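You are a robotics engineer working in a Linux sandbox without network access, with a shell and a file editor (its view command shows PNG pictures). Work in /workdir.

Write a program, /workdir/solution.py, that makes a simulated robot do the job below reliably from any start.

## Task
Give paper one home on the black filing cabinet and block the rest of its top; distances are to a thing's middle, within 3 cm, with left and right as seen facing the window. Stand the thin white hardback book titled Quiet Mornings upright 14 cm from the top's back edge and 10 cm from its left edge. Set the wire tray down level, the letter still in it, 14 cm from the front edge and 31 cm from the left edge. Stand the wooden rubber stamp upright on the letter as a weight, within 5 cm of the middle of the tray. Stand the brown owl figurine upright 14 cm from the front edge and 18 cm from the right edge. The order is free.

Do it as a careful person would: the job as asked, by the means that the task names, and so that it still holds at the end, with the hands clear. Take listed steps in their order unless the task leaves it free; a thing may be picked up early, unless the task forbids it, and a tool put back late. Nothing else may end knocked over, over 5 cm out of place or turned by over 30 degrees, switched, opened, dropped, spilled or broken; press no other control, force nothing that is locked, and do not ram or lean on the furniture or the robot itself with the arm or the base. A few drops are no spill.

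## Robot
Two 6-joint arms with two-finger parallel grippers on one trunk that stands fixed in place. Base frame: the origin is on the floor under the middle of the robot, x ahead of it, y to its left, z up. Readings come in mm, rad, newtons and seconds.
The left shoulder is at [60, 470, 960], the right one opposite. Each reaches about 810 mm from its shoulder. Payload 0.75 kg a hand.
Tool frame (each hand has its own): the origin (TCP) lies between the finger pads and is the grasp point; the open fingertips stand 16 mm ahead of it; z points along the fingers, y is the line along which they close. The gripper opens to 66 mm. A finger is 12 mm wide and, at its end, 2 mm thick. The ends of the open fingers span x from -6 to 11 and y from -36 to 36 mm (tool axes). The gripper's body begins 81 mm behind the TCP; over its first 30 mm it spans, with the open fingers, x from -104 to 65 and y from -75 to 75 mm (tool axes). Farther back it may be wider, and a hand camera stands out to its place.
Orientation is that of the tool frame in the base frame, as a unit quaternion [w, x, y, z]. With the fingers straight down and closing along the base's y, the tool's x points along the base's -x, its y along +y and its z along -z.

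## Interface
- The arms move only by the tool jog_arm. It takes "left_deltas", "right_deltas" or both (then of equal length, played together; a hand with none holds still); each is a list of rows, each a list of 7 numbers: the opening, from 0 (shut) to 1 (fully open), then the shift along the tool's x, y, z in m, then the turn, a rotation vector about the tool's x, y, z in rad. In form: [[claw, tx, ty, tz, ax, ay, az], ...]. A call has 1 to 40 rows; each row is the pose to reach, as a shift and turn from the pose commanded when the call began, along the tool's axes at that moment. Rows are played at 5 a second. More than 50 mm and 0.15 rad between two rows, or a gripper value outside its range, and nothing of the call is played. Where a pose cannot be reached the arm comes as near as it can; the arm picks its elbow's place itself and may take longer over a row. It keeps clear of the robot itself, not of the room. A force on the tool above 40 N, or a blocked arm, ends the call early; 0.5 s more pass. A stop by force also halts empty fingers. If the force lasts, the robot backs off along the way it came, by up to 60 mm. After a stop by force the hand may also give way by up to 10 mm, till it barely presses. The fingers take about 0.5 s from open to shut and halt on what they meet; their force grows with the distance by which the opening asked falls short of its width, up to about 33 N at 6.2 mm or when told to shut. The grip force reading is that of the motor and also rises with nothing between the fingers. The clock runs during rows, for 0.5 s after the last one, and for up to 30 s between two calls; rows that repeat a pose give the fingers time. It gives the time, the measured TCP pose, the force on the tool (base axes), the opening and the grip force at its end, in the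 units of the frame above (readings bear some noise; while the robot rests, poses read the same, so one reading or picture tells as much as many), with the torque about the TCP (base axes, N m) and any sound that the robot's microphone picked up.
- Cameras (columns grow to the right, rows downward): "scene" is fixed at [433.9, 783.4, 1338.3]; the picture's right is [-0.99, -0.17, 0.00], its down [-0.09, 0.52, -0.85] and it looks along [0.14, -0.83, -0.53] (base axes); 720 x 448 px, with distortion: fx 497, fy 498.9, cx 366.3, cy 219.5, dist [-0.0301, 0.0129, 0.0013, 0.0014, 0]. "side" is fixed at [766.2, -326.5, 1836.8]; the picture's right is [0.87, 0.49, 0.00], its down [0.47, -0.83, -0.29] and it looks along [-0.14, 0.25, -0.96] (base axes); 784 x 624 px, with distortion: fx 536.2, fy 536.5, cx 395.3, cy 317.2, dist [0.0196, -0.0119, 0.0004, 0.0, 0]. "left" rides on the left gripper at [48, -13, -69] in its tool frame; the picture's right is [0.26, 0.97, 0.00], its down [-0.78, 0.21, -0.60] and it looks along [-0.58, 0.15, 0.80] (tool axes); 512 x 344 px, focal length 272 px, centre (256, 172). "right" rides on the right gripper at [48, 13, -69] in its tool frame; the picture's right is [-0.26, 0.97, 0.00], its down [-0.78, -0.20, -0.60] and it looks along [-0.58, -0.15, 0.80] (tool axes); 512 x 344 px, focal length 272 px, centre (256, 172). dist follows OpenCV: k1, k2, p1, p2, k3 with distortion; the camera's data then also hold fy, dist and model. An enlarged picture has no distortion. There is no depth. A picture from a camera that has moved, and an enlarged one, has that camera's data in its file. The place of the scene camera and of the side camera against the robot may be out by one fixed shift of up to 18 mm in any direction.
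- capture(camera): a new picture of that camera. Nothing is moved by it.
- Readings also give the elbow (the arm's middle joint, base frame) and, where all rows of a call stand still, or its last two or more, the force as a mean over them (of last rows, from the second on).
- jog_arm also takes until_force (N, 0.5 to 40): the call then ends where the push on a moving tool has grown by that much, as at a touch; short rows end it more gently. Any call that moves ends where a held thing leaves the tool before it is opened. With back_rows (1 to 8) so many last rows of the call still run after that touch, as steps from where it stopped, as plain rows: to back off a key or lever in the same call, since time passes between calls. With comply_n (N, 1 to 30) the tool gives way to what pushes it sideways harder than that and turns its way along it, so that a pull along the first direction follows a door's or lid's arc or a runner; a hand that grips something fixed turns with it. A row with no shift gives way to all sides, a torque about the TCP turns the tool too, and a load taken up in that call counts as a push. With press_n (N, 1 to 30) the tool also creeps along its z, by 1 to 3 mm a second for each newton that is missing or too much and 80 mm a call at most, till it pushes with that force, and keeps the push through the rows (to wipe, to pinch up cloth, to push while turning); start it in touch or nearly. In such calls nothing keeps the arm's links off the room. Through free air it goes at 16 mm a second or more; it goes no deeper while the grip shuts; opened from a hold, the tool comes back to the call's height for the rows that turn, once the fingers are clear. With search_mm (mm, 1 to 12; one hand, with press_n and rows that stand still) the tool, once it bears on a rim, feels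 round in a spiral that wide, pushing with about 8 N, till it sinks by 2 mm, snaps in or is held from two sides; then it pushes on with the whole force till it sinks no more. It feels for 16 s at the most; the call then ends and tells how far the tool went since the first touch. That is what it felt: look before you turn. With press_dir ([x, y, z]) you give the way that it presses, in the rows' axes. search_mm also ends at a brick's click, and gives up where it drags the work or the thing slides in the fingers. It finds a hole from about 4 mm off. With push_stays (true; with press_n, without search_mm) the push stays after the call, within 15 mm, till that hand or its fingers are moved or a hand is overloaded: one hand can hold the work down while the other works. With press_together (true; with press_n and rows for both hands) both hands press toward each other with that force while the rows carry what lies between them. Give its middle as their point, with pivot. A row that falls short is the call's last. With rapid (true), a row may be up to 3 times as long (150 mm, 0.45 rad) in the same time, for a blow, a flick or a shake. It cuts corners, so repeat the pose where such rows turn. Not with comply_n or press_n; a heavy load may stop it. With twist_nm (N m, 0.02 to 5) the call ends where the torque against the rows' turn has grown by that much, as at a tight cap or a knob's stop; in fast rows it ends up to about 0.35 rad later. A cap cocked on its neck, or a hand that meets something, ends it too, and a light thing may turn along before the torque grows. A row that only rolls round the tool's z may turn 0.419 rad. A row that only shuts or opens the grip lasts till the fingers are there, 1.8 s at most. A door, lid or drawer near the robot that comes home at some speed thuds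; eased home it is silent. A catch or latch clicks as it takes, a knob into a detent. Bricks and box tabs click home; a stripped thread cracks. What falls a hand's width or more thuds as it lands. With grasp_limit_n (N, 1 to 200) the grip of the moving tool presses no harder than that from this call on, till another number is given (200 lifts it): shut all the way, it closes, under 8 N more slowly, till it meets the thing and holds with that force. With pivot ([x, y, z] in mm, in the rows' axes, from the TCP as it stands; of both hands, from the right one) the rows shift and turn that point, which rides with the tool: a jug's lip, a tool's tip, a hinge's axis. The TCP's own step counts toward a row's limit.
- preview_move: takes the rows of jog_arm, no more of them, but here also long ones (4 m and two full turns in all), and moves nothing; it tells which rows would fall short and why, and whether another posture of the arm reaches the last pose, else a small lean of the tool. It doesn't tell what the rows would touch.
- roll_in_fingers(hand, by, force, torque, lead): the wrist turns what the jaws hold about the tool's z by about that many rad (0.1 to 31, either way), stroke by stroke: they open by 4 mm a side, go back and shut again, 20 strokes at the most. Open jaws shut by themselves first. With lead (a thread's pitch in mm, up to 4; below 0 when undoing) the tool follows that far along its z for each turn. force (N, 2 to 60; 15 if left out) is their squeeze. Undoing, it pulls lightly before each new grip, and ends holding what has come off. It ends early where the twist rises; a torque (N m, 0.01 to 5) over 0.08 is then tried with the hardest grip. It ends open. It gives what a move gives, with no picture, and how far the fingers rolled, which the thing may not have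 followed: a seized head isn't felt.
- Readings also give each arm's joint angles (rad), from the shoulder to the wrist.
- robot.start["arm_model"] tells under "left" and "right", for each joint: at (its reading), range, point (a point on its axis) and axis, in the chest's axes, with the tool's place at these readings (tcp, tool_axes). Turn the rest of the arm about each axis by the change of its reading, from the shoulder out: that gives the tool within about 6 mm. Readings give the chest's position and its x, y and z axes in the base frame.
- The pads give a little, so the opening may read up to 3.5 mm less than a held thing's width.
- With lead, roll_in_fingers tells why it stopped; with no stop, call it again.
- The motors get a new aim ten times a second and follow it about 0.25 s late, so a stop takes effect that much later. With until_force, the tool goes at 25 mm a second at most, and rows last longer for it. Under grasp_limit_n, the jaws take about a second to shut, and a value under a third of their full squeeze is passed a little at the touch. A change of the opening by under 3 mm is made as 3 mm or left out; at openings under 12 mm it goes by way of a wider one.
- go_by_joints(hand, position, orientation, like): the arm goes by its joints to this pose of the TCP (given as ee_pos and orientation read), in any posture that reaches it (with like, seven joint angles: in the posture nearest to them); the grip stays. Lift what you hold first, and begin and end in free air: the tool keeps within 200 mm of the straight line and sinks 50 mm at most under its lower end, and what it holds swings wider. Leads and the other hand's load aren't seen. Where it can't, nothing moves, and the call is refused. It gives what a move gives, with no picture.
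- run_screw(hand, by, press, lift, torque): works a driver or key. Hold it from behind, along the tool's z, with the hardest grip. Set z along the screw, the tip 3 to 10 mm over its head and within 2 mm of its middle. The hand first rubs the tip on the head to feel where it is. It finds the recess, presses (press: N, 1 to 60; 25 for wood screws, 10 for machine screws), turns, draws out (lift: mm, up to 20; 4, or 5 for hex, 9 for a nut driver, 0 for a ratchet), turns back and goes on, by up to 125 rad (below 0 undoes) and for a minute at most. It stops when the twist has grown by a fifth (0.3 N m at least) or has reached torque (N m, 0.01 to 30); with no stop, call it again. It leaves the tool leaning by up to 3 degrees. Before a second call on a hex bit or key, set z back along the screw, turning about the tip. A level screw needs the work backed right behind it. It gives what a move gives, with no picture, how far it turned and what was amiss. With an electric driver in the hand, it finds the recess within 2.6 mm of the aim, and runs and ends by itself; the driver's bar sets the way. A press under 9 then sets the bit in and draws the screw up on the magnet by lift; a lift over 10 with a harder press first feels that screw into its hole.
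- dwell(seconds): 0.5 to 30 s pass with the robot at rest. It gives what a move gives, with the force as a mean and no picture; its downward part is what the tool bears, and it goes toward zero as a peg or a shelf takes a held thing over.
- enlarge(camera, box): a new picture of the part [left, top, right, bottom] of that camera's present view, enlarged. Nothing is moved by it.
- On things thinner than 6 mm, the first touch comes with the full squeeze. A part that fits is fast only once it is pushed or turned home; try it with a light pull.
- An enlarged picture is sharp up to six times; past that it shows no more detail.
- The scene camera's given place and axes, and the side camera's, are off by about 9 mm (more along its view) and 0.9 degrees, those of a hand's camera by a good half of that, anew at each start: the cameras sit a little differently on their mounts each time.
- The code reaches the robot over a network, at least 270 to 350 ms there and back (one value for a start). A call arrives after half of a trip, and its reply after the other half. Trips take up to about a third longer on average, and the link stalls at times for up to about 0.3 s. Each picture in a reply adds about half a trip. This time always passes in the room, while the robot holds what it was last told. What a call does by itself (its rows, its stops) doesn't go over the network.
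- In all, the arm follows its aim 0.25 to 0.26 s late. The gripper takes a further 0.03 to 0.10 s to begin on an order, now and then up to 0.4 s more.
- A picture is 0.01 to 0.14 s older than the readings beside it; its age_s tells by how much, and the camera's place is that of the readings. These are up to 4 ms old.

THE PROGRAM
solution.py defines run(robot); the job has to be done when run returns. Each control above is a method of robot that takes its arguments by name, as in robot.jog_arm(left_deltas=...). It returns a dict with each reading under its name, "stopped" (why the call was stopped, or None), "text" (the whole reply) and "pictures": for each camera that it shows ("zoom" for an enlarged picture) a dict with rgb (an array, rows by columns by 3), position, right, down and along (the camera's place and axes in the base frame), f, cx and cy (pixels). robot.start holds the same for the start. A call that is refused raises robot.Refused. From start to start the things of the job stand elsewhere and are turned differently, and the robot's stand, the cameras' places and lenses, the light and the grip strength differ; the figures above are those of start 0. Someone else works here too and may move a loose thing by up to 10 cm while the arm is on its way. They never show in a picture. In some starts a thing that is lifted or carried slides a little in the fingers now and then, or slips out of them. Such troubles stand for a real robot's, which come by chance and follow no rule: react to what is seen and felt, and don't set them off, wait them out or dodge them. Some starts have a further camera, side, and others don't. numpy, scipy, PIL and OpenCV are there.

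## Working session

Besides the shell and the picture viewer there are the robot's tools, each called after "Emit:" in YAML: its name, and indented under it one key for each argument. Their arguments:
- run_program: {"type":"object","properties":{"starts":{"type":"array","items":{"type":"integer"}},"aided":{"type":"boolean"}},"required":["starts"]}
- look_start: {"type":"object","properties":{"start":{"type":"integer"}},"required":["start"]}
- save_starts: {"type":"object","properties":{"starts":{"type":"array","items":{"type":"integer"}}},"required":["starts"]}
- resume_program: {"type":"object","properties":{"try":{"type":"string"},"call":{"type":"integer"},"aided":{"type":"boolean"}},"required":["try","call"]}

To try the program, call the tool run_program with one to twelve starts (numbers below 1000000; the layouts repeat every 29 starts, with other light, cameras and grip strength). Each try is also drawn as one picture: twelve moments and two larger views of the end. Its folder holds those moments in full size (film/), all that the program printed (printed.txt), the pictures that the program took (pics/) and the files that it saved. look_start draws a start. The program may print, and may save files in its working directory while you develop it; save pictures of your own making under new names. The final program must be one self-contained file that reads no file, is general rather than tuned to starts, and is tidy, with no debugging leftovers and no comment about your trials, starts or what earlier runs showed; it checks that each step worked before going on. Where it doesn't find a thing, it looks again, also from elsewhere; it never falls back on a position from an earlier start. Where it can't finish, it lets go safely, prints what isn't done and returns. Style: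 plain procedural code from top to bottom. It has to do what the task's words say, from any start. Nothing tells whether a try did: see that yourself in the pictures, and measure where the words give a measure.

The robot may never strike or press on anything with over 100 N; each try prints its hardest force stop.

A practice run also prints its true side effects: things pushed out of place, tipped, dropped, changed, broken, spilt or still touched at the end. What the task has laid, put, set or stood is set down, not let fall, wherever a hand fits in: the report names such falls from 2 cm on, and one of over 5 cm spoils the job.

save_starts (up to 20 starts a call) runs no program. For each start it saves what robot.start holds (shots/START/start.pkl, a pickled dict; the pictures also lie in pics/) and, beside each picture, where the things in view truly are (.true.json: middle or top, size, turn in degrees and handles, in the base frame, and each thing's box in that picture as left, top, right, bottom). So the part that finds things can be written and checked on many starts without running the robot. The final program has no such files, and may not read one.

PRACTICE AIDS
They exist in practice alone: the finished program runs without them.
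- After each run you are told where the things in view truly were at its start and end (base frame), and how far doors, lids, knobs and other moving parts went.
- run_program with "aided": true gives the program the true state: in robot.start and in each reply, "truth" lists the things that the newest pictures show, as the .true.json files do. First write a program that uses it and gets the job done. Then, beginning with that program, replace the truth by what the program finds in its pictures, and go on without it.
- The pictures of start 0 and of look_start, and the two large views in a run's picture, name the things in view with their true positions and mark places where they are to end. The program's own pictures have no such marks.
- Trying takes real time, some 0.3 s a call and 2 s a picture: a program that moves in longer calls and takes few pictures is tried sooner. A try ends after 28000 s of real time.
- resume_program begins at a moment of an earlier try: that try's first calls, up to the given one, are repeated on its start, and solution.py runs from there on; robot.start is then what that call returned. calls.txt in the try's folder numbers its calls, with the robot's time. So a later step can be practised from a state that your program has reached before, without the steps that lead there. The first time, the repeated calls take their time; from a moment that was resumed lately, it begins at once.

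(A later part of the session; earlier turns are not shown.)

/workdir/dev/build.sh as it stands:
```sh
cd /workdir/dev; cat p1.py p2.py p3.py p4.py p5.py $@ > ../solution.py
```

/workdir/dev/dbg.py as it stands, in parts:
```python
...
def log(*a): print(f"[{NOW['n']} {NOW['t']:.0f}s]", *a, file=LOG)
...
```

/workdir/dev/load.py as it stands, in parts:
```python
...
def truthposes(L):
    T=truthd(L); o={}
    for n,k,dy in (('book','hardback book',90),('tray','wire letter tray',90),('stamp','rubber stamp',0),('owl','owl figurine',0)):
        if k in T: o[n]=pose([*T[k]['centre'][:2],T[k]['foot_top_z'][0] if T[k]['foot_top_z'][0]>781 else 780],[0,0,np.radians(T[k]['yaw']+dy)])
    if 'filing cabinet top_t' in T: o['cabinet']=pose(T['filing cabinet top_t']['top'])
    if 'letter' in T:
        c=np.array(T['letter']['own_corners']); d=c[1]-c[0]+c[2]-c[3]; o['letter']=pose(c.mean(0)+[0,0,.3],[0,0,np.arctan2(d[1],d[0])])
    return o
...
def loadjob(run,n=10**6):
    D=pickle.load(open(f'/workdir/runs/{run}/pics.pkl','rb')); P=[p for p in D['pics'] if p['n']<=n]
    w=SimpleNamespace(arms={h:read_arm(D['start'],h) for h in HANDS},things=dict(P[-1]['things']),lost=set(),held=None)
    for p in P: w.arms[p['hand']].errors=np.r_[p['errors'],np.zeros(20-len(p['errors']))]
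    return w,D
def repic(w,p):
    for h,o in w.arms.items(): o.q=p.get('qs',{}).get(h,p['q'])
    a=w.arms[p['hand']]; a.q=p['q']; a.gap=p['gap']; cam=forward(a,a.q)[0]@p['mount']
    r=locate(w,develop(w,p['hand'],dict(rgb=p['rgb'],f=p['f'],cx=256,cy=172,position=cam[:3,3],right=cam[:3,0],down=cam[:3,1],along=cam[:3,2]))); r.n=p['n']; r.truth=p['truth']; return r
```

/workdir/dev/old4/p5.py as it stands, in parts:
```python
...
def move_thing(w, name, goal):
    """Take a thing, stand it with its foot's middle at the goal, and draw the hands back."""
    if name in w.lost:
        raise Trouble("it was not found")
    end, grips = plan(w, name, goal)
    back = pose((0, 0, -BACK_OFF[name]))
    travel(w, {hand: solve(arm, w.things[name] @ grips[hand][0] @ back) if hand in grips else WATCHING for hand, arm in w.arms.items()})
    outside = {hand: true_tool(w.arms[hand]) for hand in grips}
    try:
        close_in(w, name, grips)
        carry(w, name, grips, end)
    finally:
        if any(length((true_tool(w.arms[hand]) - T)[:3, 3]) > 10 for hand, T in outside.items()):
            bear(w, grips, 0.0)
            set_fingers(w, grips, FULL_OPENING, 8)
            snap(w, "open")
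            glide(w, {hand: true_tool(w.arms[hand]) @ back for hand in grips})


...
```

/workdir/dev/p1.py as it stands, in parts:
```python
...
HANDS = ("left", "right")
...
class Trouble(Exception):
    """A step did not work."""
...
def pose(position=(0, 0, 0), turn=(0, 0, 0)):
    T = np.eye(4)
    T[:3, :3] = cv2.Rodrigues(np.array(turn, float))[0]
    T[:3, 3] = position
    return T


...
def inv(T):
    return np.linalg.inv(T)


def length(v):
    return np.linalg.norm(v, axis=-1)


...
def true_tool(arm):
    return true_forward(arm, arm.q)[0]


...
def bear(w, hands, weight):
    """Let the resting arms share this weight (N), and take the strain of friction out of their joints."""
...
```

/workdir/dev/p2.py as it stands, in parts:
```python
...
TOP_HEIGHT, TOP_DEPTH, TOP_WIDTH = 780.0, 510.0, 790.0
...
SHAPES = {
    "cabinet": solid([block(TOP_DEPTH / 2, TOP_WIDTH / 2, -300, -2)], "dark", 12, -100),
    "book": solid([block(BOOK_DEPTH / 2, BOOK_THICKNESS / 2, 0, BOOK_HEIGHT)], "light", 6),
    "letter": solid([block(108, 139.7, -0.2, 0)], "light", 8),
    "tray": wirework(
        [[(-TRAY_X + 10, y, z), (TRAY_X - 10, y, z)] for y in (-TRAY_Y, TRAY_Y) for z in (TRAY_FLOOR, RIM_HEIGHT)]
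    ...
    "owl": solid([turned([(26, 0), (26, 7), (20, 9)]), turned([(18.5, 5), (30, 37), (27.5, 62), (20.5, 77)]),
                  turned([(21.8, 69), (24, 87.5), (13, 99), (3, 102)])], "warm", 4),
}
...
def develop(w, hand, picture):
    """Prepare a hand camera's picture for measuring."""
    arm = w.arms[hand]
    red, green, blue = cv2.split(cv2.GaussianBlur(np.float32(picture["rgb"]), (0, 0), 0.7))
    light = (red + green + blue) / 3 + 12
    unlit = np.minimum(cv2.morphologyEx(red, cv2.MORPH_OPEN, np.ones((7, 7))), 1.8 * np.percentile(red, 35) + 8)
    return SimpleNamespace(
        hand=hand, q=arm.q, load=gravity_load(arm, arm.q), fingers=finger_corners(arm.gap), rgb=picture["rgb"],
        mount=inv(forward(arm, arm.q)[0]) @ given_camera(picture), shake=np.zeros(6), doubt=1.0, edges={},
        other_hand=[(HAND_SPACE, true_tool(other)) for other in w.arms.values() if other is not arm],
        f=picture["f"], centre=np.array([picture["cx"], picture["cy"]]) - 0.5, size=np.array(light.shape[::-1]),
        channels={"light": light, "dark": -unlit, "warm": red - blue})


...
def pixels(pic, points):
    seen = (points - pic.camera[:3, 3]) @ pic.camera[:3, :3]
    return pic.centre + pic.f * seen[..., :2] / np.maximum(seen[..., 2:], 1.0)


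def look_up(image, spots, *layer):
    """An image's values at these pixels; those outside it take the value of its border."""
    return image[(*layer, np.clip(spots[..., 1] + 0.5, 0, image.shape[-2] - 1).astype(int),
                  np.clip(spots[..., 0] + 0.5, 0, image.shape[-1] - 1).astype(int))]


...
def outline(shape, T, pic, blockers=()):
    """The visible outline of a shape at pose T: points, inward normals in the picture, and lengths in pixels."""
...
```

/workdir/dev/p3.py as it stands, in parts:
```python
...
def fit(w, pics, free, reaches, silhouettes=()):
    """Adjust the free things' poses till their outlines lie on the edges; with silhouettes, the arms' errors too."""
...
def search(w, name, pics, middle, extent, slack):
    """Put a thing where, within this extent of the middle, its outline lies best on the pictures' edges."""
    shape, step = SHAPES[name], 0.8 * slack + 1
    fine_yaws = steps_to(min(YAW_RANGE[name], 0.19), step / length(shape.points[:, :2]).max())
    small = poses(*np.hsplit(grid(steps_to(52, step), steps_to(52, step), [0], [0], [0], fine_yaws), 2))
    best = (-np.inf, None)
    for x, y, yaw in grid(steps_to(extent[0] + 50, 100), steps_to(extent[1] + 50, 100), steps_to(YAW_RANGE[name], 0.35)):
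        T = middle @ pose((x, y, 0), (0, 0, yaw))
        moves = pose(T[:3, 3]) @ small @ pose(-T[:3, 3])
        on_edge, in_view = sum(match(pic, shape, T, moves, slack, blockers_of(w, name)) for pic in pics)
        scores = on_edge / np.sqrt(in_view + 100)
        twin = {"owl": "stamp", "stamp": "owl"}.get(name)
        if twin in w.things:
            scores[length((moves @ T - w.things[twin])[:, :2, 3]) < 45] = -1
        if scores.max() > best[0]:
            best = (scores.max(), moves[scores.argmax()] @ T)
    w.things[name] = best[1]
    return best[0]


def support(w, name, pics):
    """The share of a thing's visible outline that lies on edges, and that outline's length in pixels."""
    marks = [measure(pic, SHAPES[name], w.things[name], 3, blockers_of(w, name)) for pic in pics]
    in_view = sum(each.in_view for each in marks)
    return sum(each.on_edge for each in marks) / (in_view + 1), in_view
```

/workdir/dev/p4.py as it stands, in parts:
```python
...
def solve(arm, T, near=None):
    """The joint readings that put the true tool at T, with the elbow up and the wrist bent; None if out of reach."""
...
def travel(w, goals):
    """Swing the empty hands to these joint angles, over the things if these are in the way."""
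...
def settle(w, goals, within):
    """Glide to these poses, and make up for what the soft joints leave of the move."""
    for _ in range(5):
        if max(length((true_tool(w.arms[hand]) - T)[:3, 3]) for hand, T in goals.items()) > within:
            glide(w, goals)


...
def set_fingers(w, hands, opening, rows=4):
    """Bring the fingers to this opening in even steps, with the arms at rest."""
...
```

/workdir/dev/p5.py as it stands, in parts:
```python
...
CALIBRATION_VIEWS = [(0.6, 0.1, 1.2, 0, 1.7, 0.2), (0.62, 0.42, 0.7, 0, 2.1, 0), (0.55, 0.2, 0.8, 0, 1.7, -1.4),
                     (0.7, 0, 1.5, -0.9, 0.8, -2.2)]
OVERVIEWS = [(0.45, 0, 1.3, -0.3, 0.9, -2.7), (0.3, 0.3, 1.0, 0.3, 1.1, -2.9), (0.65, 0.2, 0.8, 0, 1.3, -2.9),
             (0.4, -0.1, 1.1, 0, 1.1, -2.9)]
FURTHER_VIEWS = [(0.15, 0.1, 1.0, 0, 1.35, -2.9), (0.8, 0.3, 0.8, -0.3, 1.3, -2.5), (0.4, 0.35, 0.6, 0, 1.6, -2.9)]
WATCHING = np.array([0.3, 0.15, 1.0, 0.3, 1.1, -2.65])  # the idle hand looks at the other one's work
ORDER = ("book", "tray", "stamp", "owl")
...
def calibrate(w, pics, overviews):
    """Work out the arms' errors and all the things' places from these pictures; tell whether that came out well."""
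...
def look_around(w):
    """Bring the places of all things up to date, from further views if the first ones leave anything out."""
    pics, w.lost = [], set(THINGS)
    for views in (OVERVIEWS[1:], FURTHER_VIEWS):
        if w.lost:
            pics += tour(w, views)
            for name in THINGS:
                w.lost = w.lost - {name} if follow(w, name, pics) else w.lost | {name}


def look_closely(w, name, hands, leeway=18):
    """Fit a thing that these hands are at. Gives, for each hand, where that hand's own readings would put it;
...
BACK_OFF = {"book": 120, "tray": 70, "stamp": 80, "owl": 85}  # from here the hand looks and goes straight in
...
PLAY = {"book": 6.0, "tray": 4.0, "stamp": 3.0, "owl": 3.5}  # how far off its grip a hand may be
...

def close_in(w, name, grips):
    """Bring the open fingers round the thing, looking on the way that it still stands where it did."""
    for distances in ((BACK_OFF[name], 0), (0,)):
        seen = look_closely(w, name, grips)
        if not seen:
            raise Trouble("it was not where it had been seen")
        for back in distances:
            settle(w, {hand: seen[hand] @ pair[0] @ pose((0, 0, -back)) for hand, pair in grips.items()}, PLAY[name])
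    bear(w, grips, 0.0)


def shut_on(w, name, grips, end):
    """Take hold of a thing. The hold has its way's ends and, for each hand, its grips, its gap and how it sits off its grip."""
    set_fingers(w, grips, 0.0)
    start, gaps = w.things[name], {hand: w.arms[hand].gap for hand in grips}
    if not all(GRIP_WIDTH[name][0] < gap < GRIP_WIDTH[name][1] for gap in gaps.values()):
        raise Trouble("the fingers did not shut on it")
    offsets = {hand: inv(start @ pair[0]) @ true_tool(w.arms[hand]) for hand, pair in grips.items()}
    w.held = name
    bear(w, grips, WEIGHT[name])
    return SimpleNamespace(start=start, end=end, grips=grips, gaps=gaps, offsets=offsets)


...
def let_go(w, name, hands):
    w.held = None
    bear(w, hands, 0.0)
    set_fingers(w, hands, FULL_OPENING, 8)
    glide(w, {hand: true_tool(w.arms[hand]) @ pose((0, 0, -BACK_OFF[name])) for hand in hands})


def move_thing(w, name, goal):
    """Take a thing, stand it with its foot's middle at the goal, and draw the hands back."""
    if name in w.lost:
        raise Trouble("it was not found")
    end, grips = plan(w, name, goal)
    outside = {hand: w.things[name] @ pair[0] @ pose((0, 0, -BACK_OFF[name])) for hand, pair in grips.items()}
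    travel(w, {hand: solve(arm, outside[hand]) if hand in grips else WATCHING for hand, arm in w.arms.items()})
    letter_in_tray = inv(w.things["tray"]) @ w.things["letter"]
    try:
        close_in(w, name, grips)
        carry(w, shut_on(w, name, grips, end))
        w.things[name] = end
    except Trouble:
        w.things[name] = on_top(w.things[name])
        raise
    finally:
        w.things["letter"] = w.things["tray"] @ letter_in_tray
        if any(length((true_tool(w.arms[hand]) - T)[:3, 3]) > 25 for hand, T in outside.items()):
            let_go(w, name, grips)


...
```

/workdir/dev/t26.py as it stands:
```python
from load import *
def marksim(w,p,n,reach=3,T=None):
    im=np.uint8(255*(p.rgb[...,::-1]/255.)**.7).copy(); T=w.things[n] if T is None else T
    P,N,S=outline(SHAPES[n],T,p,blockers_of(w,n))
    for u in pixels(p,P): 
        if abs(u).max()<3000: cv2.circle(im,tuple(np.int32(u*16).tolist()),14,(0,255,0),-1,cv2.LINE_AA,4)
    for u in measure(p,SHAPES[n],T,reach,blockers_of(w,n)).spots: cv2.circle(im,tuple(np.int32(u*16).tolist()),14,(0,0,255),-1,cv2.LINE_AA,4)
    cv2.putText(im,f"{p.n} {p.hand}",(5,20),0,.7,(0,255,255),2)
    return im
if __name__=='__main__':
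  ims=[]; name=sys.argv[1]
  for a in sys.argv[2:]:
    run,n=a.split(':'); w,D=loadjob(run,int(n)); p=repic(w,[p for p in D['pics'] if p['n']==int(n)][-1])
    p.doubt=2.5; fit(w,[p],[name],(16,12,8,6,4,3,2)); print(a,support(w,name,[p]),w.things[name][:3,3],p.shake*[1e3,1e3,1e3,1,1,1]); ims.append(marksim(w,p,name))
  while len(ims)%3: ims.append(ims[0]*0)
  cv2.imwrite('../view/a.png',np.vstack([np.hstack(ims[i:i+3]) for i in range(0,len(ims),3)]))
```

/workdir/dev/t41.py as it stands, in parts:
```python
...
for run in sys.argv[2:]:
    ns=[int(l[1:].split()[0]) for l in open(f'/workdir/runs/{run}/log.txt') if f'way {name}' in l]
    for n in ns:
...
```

View /workdir/view/a.png

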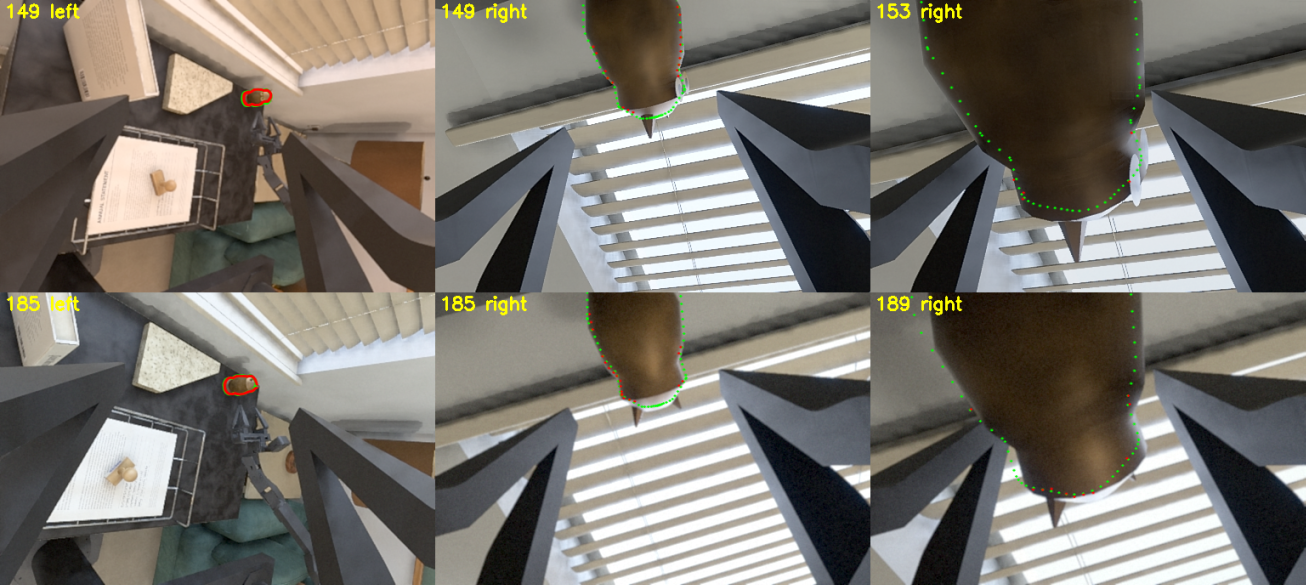

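```bash
cd /workdir/dev; cat > t43.py <<'E'
from t26 import *
import re
name=sys.argv[1]
def chans(p):
    r,g,b=cv2.split(cv2.GaussianBlur(np.float32(p.rgb),(0,0),.7)); L=p.channels['light']
    p.channels.update(a=r-b,b=r-b-.3*L,c=100*(r-b)/L,d=(r-b)*np.sqrt(80/L)-.15*L,e=150*np.log((r+20)/(b+20))*.6)
for run in sys.argv[2:]:
    ns=[int(l[1:].split()[0]) for l in open(f'/workdir/runs/{run}/log.txt') if re.search(f'close \\w+ {name}',l)][:4]
    for n in ns:
        w,D=loadjob(run,n); P=[p for p in D['pics'] if n-1<=p['n']<=n]; o=f'{run} {n}'
        T0=w.things[name]
        for c in 'abcde':
            SHAPES[name].channel=c; w.things[name]=T0; pics=[repic(w,p) for p in P]
            for p in pics:
                chans(p); p.doubt=2.5 if length((p.tool-T0)[:3,3])<220 else 1
            fit(w,pics,[name],(16,12,8,6,4,3,2))
            o+=f' |{c} '+' '.join('%.2f'%support(w,name,[p])[0] for p in pics)+' %.0f'%length((w.things[name]-T0)[:3,3])
        print(o)
E
python3 t43.py owl 018_start26 018_start3 018_start1 018_start4 018_start7 018_start18 018_start24 017_start0 017_start12 017_start16 017_start3
```

```text
018_start26 149 |a 0.93 0.56 3 |b 0.99 0.83 2 |c 0.60 0.73 9 |d 0.92 0.65 5 |e 0.64 0.65 9
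018_start26 153 |a 0.93 0.26 5 |b 0.93 0.59 3 |c 0.86 0.63 1 |d 0.91 0.48 2 |e 0.87 0.52 1
018_start26 171 |a 0.97 0.61 4 |b 0.99 0.83 2 |c 0.64 0.69 8 |d 0.97 0.64 4 |e 0.69 0.63 8
018_start26 178 |a 0.90 0.19 5 |b 0.87 0.64 3 |c 0.88 0.66 1 |d 0.84 0.55 2 |e 0.88 0.58 2
018_start3 185 |a 0.96 0.47 4 |b 0.97 0.85 2 |c 0.75 0.72 4 |d 0.91 0.71 2 |e 0.82 0.68 4
018_start3 189 |a 0.92 0.29 2 |b 0.92 0.59 3 |c 0.92 0.77 4 |d 0.93 0.68 3 |e 0.93 0.62 3
018_start3 207 |a 0.99 0.45 4 |b 0.98 0.83 2 |c 0.84 0.68 4 |d 0.98 0.72 3 |e 0.92 0.68 4
018_start3 215 |a 0.91 0.34 0 |b 0.88 0.65 3 |c 0.90 0.72 4 |d 0.88 0.70 3 |e 0.89 0.66 3
018_start1 178 |a 0.98 0.78 3 |b 0.93 0.80 2 |c 0.90 0.72 2 |d 0.92 0.72 2 |e 0.90 0.71 2
018_start1 182 |a 0.99 0.83 1 |b 0.86 0.71 2 |c 0.74 0.71 3 |d 0.79 0.71 3 |e 0.79 0.71 3
018_start4 209 |a 0.99 0.85 1 |b 0.95 0.80 1 |c 0.97 0.78 1 |d 0.95 0.77 1 |e 0.96 0.77 1
018_start4 214 |a 0.99 0.95 0 |b 0.88 0.93 1 |c 0.99 0.84 1 |d 0.94 0.86 1 |e 0.97 0.81 1
018_start7 141 |a 0.97 0.92 2 |b 0.91 0.94 2 |c 0.92 0.87 3 |d 0.95 0.93 2 |e 0.93 0.90 3
018_start7 145 |a 0.99 0.91 1 |b 0.87 0.84 2 |c 0.96 0.93 2 |d 0.95 0.91 1 |e 0.99 0.91 1
018_start18 182 |a 0.99 0.94 2 |b 0.98 0.96 2 |c 0.94 0.97 2 |d 0.96 0.96 2 |e 0.96 0.95 2
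018_start18 186 |a 0.88 0.92 1 |b 0.97 0.87 1 |c 0.89 0.92 2 |d 0.92 0.88 1 |e 0.88 0.92 1
018_start24 185 |a 0.99 0.81 2 |b 0.94 0.82 3 |c 0.96 0.87 3 |d 0.96 0.86 3 |e 0.97 0.90 3
018_start24 189 |a 0.99 0.90 1 |b 0.96 0.81 1 |c 0.99 0.81 1 |d 0.99 0.81 1 |e 0.99 0.81 1
017_start0 286 |a 0.11 0.09 9 |b 0.09 0.09 9 |c 0.11 0.16 5 |d 0.10 0.12 8 |e 0.09 0.13 5
017_start0 298 |a 0.94 0.79 2 |b 0.99 0.82 2 |c 0.94 0.80 2 |d 0.94 0.80 2 |e 0.91 0.80 2
017_start0 302 |a 0.92 0.93 1 |b 0.91 0.90 0 |c 0.87 0.91 1 |d 0.91 0.93 1 |e 0.84 0.95 1
017_start12 203 |a 0.99 0.78 2 |b 0.94 0.84 1 |c 0.93 0.78 1 |d 0.92 0.79 1 |e 0.88 0.75 2
017_start12 207 |a 0.89 0.84 1 |b 0.82 0.83 1 |c 0.77 0.81 2 |d 0.76 0.82 1 |e 0.76 0.81 2
017_start16 167 |a 0.98 0.85 1 |b 0.97 0.83 1 |c 0.96 0.78 1 |d 0.95 0.79 1 |e 0.92 0.77 1
017_start16 174 |a 0.88 0.89 1 |b 0.87 0.85 0 |c 0.83 0.83 1 |d 0.82 0.85 1 |e 0.79 0.86 1
017_start3 186 |a 0.99 0.57 5 |b 0.99 0.91 2 |c 0.89 0.72 4 |d 0.99 0.70 3 |e 0.89 0.72 4
017_start3 201 |a 0.99 0.43 4 |b 0.98 0.86 2 |c 0.97 0.68 2 |d 0.97 0.68 2 |e 0.99 0.70 2
017_start3 221 |a 0.99 0.55 4 |b 0.99 0.86 2 |c 0.83 0.68 4 |d 0.97 0.70 3 |e 0.90 0.66 3
017_start3 240 |a 0.99 0.54 4 |b 0.95 0.94 2 |c 0.98 0.67 3 |d 0.97 0.73 2 |e 0.97 0.67 3
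```

```bash
cd /workdir/dev; cat > t44.py <<'E'
from load import *
w,D=loadjob('018_start4',30); p0=D['pics'][:2]
for a in w.arms.values(): a.errors[:]=0
def view(q):
    return [repic(w,dict(p,q=np.array(q,float),qs={h:np.array(q,float) for h in HANDS},gap=66)) for p in p0]
def inview(pics,x,y):
    t=0
    for p in pics:
        P,N,S=outline(SHAPES['stamp'],pose((x,y,780)),p,[(SHAPES['book'],pose((700,200,780)))]); t+=np.minimum(S,8)[look_up(p.clear,pixels(p,P))>0].sum() if len(P) else 0
    return t
xs=(860,740,620,500,380); ys=(380,300,200,100,0,-150,-300,-450)
V={f'O{i}':q for i,q in enumerate(OVERVIEWS)}|{f'F{i}':q for i,q in enumerate(FURTHER_VIEWS)}|{f'C{i}':q for i,q in enumerate(CALIBRATION_VIEWS)}
for a in sys.argv[1:]: V[a]=eval(a)
M={k:np.array([[inview(pics,x,y) for y in ys] for x in xs]) for k,pics in ((k,view(q)) for k,q in V.items())}
ks=list(M)
for i in range(0,len(ks),4):
    print(*[f'{k:34}' for k in ks[i:i+4]])
    for r in range(len(xs)): print(*[' '.join('%3d'%v for v in M[k][r])+'  |' for k in ks[i:i+4]])
E
python3 t44.py
```

```text
O0                                 O1                                 O2                                 O3                                
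 98 195 200 161 213 220 218 236  |  61 122 131 139 197 168 122 113  |   0 104  88 133 133 134 144  48  |  83 110 167 139 175 177 145 198  |
  0 104  36  54 168 116 184 122  |  49 181  87 157 274 274 300 111  |  11 117  89 217 216 220 232 109  |   0   0  59 146 176 180  24  46  |
 59 108  81 112 198 106 108   0  |  13   0  74 237 275 249  12  47  | 110 102  79 176 203 117 112 108  |   0  48 125 188 187 189  56   0  |
128 120 115 121 261 116 120   6  |   0  11 232 261 265 255  28   0  |  85  57 178 200 201 209  64 109  |   8 102 170 203 199 200 102   0  |
 56  54  59  66 157  65  57  31  |   0  90 263 265 259 266 126   0  |   0  71 200 202 203 211  76  12  | 126 113 191 222 216 221 113   0  |
F0                                 F1                                 F2                                 C0                                
115 233 242 129 213 247 242  76  |   0  28 120 115 108 127 124 119  |  13  55  46  33  34  40  76  87  |  11 107 109 212 210 212 107   0  |
106 107  70 123 206 237 231 175  |  49 139  89 230 228 235 260 121  | 101 135  85 213 255 264 270 197  |   0 116  42 179 241 114 114  25  |
129 108  77  71   0 113 102  78  | 141 162  82 203 216 114 167 120  | 174 180 170 245 243 244 223 202  | 110 126 106 128 101 125 125 157  |
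102 103 111 119  53 113 103  77  |   0   0 103 223 216 207   0   0  | 129 225 160 109 183 107 215 121  | 176 152 221 258 207 256 151 199  |
115 114 114 123 227 117 113 124  |   0   0 211 229 226 248  14   0  | 103 117 105 109 230 108 116  12  |   0   0   0 129 187  59   0   0  |
C1                                 C2                                 C3                                
  0  19 170 228 228 231 122  65  |   0  15 101 151 245 107  52  58  |   0 163 153 163 215 180 228  95  |
  0  19  85 245 244 244  61  83  |   0   0  31 203 242 109  95  83  |  47 105  39 108 110 105 176  21  |
137  70 102 245 258 162  65 165  |  92  90  73 252 245 138  99  88  | 101 121  90 122 161 116 121   0  |
165 140 130 136  65 131 139 195  |  94 102 114 261 263 198 102  90  | 159 139 135 139 236 134 138  25  |
  0  48 112 262 297 199  48   0  |  98 107 140 240   0 279 107  95  |   0   0   0   0   0   0   0   0  |
```

```bash
cd /workdir/runs; cat 01[678]_start*/log.txt | python3 -c "
import sys,re,collections
S=collections.defaultdict(list)
for l in sys.stdin:
    m=re.search(r'(follow|cal|close) (True|False) (\w+) .*? (\d\.\d\d) (\d+) ',l)
    if m: S[m[1],m[3]].append((float(m[4]),int(m[5])))
for k in sorted(S):
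    v=sorted(S[k]); print(k,len(v),v[:7],'median',v[len(v)//2][0],'minview',sorted(x[1] for x in v)[:3])
"
```

```text
('cal', 'book') 17 [(0.82, 4256), (0.82, 4773), (0.83, 4260), (0.83, 4707), (0.86, 3992), (0.86, 4258), (0.86, 4525)] median 0.87 minview [3943, 3971, 3992]
('cal', 'cabinet') 17 [(0.64, 5528), (0.64, 5534), (0.65, 5635), (0.65, 5807), (0.66, 5364), (0.66, 5579), (0.67, 5521)] median 0.67 minview [5364, 5521, 5528]
('cal', 'letter') 17 [(1.0, 2813), (1.0, 3302), (1.0, 3303), (1.0, 3319), (1.0, 3366), (1.0, 3424), (1.0, 3547)] median 1.0 minview [2813, 3302, 3303]
('cal', 'owl') 17 [(0.92, 1157), (0.92, 1454), (0.92, 1638), (0.93, 1127), (0.93, 1150), (0.94, 1167), (0.95, 1261)] median 0.96 minview [1033, 1127, 1150]
('cal', 'stamp') 17 [(0.88, 743), (0.92, 682), (0.93, 755), (0.96, 884), (0.97, 819), (0.97, 881), (0.97, 890)] median 0.97 minview [510, 682, 743]
('cal', 'tray') 17 [(0.86, 7958), (0.86, 7965), (0.89, 7217), (0.9, 7086), (0.9, 7115), (0.9, 7475), (0.9, 7985)] median 0.91 minview [6567, 7086, 7113]
('close', 'book') 79 [(0.82, 282), (0.83, 210), (0.83, 237), (0.84, 191), (0.84, 250), (0.86, 294), (0.87, 222)] median 0.91 minview [168, 170, 178]
('close', 'owl') 49 [(0.02, 471), (0.1, 468), (0.14, 505), (0.28, 459), (0.29, 456), (0.31, 422), (0.34, 428)] median 0.66 minview [362, 366, 405]
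('close', 'stamp') 58 [(0.11, 470), (0.48, 484), (0.59, 588), (0.61, 556), (0.68, 550), (0.73, 500), (0.74, 609)] median 0.91 minview [328, 334, 335]
('close', 'tray') 26 [(0.7, 1229), (0.71, 1237), (0.73, 1113), (0.73, 1150), (0.73, 1191), (0.74, 1098), (0.74, 1253)] median 0.8 minview [902, 909, 997]
('follow', 'book') 129 [(0.87, 306), (0.88, 1641), (0.88, 1641), (0.9, 1599), (0.9, 1600), (0.91, 304), (0.91, 1753)] median 0.94 minview [304, 306, 319]
('follow', 'letter') 50 [(0.95, 2328), (0.96, 2266), (0.97, 1533), (0.97, 2266), (0.97, 2334), (0.97, 2336), (0.98, 2338)] median 1.0 minview [1260, 1265, 1412]
('follow', 'owl') 140 [(0.28, 549), (0.29, 551), (0.3, 557), (0.33, 557), (0.37, 448), (0.41, 391), (0.41, 418)] median 0.94 minview [116, 120, 251]
('follow', 'stamp') 131 [(0.69, 90), (0.72, 90), (0.73, 646), (0.75, 642), (0.75, 645), (0.75, 645), (0.75, 646)] median 0.9 minview [80, 82, 83]
('follow', 'tray') 127 [(0.71, 1108), (0.81, 1122), (0.82, 2999), (0.83, 3014), (0.83, 3022), (0.84, 2877), (0.85, 3057)] median 0.94 minview [1009, 1036, 1108]
```

```bash
cd /workdir/dev; python3 - <<'E'
def sub(f,a,b):
    s=open(f).read(); assert s.count(a)==1,(f,a,s.count(a)); open(f,'w').write(s.replace(a,b))
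sub('p2.py','(3, 102)])], "warm", 4)','(3, 102)])], "brown", 4)')
sub('p2.py','"warm": red - blue})','"warm": red - blue, "brown": red - blue - 0.3 * light})')
sub('p3.py','''        twin = {"owl": "stamp", "stamp": "owl"}.get(name)
''','''        if name != "cabinet" and "cabinet" in w.things:
            middles = np.abs(inv(w.things["cabinet"]) @ moves @ T)[:, :2, 3]
            scores[np.any(middles > (TOP_DEPTH / 2 + 5, TOP_WIDTH / 2 + 5), axis=1)] = -1
        twin = {"owl": "stamp", "stamp": "owl"}.get(name)
''')
sub('p3.py','''    w.things[name] = best[1]
    return best[0]
''','''    w.things[name] = best[1]
''')
sub('p5.py','''(0.3, 0.3, 1.0, 0.3, 1.1, -2.9), (0.65, 0.2, 0.8, 0, 1.3, -2.9),''','''(0.3, 0.3, 1.0, 0.3, 1.1, -2.9), (0.4, 0.35, 0.6, 0, 1.6, -2.9),''')
sub('p5.py','''(0.8, 0.3, 0.8, -0.3, 1.3, -2.5), (0.4, 0.35, 0.6, 0, 1.6, -2.9)]''','''(0.65, 0.2, 0.8, 0, 1.3, -2.9), (0.8, 0.3, 0.8, -0.3, 1.3, -2.5)]''')
sub('p5.py','(OVERVIEWS[1:], FURTHER_VIEWS)','(OVERVIEWS, FURTHER_VIEWS)')
s=open('p5.py').read()
a,b=s.index('def close_in('),s.index('def shut_on(')
s=s[:a]+'''def sight(w, name, grips):
    """Where the hands must be to take a thing, by a fresh look at it."""
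    seen = look_closely(w, name, grips)
    if not seen:
        raise Trouble("it was not where it had been seen")
    return {hand: seen[hand] @ pair[0] for hand, pair in grips.items()}


'''+s[b:]
open('p5.py','w').write(s)
sub('p5.py','''    set_fingers(w, grips, 0.0)
    start, gaps''','''    bear(w, grips, 0.0)
    set_fingers(w, grips, 0.0)
    start, gaps''')
sub('p5.py','''    outside = {hand: w.things[name] @ pair[0] @ pose((0, 0, -BACK_OFF[name])) for hand, pair in grips.items()}
    travel(w, {hand: solve(arm, outside[hand]) if hand in grips else WATCHING for hand, arm in w.arms.items()})
    letter_in_tray = inv(w.things["tray"]) @ w.things["letter"]
    try:
        close_in(w, name, grips)
''','''    back = pose((0, 0, -BACK_OFF[name]))
    travel(w, {hand: solve(arm, w.things[name] @ grips[hand][0] @ back) if hand in grips else WATCHING
               for hand, arm in w.arms.items()})
    tools = sight(w, name, grips)
    settle(w, {hand: T @ back for hand, T in tools.items()}, PLAY[name])
    letter_in_tray = inv(w.things["tray"]) @ w.things["letter"]
    try:
        settle(w, tools, PLAY[name])
        settle(w, sight(w, name, grips), PLAY[name])
''')
sub('p5.py','''        if any(length((true_tool(w.arms[hand]) - T)[:3, 3]) > 25 for hand, T in outside.items()):
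            let_go(w, name, grips)
''','''        let_go(w, name, grips)
''')
E
sh build.sh dbg.py
cat > t45.py <<'E'
# re-run calibrate on logged surveys
from load import *
for run in sys.argv[1:]:
    t=time.time(); w,D=loadjob(run,30); P=D['pics'][:16]; pics=[repic(w,p) for p in P]; tr=truthposes(list(P[-1]['truth'].values()))
    ok=calibrate(w,pics,pics[8:]); off=(w.things['cabinet']-tr['cabinet'])[:2,3]
    print(run,ok,*[f"{n} {((w.things[n]-tr[n])[:2,3]-off).round(0)} {support(w,n,pics)[0]:.2f}" for n in ORDER],round(time.time()-t),flush=True)
E
(python3 t45.py 018_start1 018_start4 018_start7 018_start9 018_start18 018_start24 018_start26 > o1 &  python3 t45.py 018_start3 017_start0 017_start12 017_start13 017_start16 014_start12 > o2; wait); cat o1 o2
```

```text
018_start1 True book [1. 1.] 0.88 tray [-1.  2.] 0.92 stamp [2. 2.] 0.93 owl [ 2. -0.] 0.93 21
018_start4 True book [-1.  1.] 0.91 tray [1. 1.] 0.92 stamp [-0.  1.] 0.99 owl [ 3. -1.] 0.96 21
018_start7 True book [-0. -0.] 0.86 tray [0. 1.] 0.90 stamp [-0.  1.] 0.99 owl [-0. -1.] 0.94 22
018_start9 True book [-0.  1.] 0.87 tray [1. 1.] 0.90 stamp [-1.  2.] 0.92 owl [ 2. -1.] 0.92 21
018_start18 True book [-0.  2.] 0.86 tray [1. 0.] 0.90 stamp [1. 3.] 0.96 owl [ 2. -1.] 0.98 21
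018_start24 True book [1. 0.] 0.89 tray [-0.  0.] 0.92 stamp [1. 1.] 0.96 owl [ 2. -2.] 0.94 21
018_start26 True book [1. 1.] 0.88 tray [0. 1.] 0.91 stamp [0. 2.] 0.89 owl [ 2. -2.] 0.96 20
018_start3 True book [-2.  3.] 0.87 tray [3. 0.] 0.90 stamp [-3.  2.] 0.97 owl [5. 2.] 0.96 22
017_start0 True book [1. 1.] 0.82 tray [1. 2.] 0.91 stamp [0. 1.] 0.97 owl [ 1. -1.] 0.95 22
017_start12 True book [ 2. -1.] 0.87 tray [-0.  0.] 0.93 stamp [ 2. -0.] 0.98 owl [ 0. -4.] 0.94 22
017_start13 True book [-2.  3.] 0.83 tray [2. 2.] 0.86 stamp [-2.  1.] 0.98 owl [2. 2.] 0.89 21
017_start16 True book [-0.  1.] 0.88 tray [ 2. -0.] 0.89 stamp [-3. -0.] 1.00 owl [3. 0.] 0.97 22
014_start12 True book [ 2. -1.] 0.89 tray [-0.  0.] 0.94 stamp [ 2. -0.] 0.97 owl [ 0. -4.] 0.93 20
```

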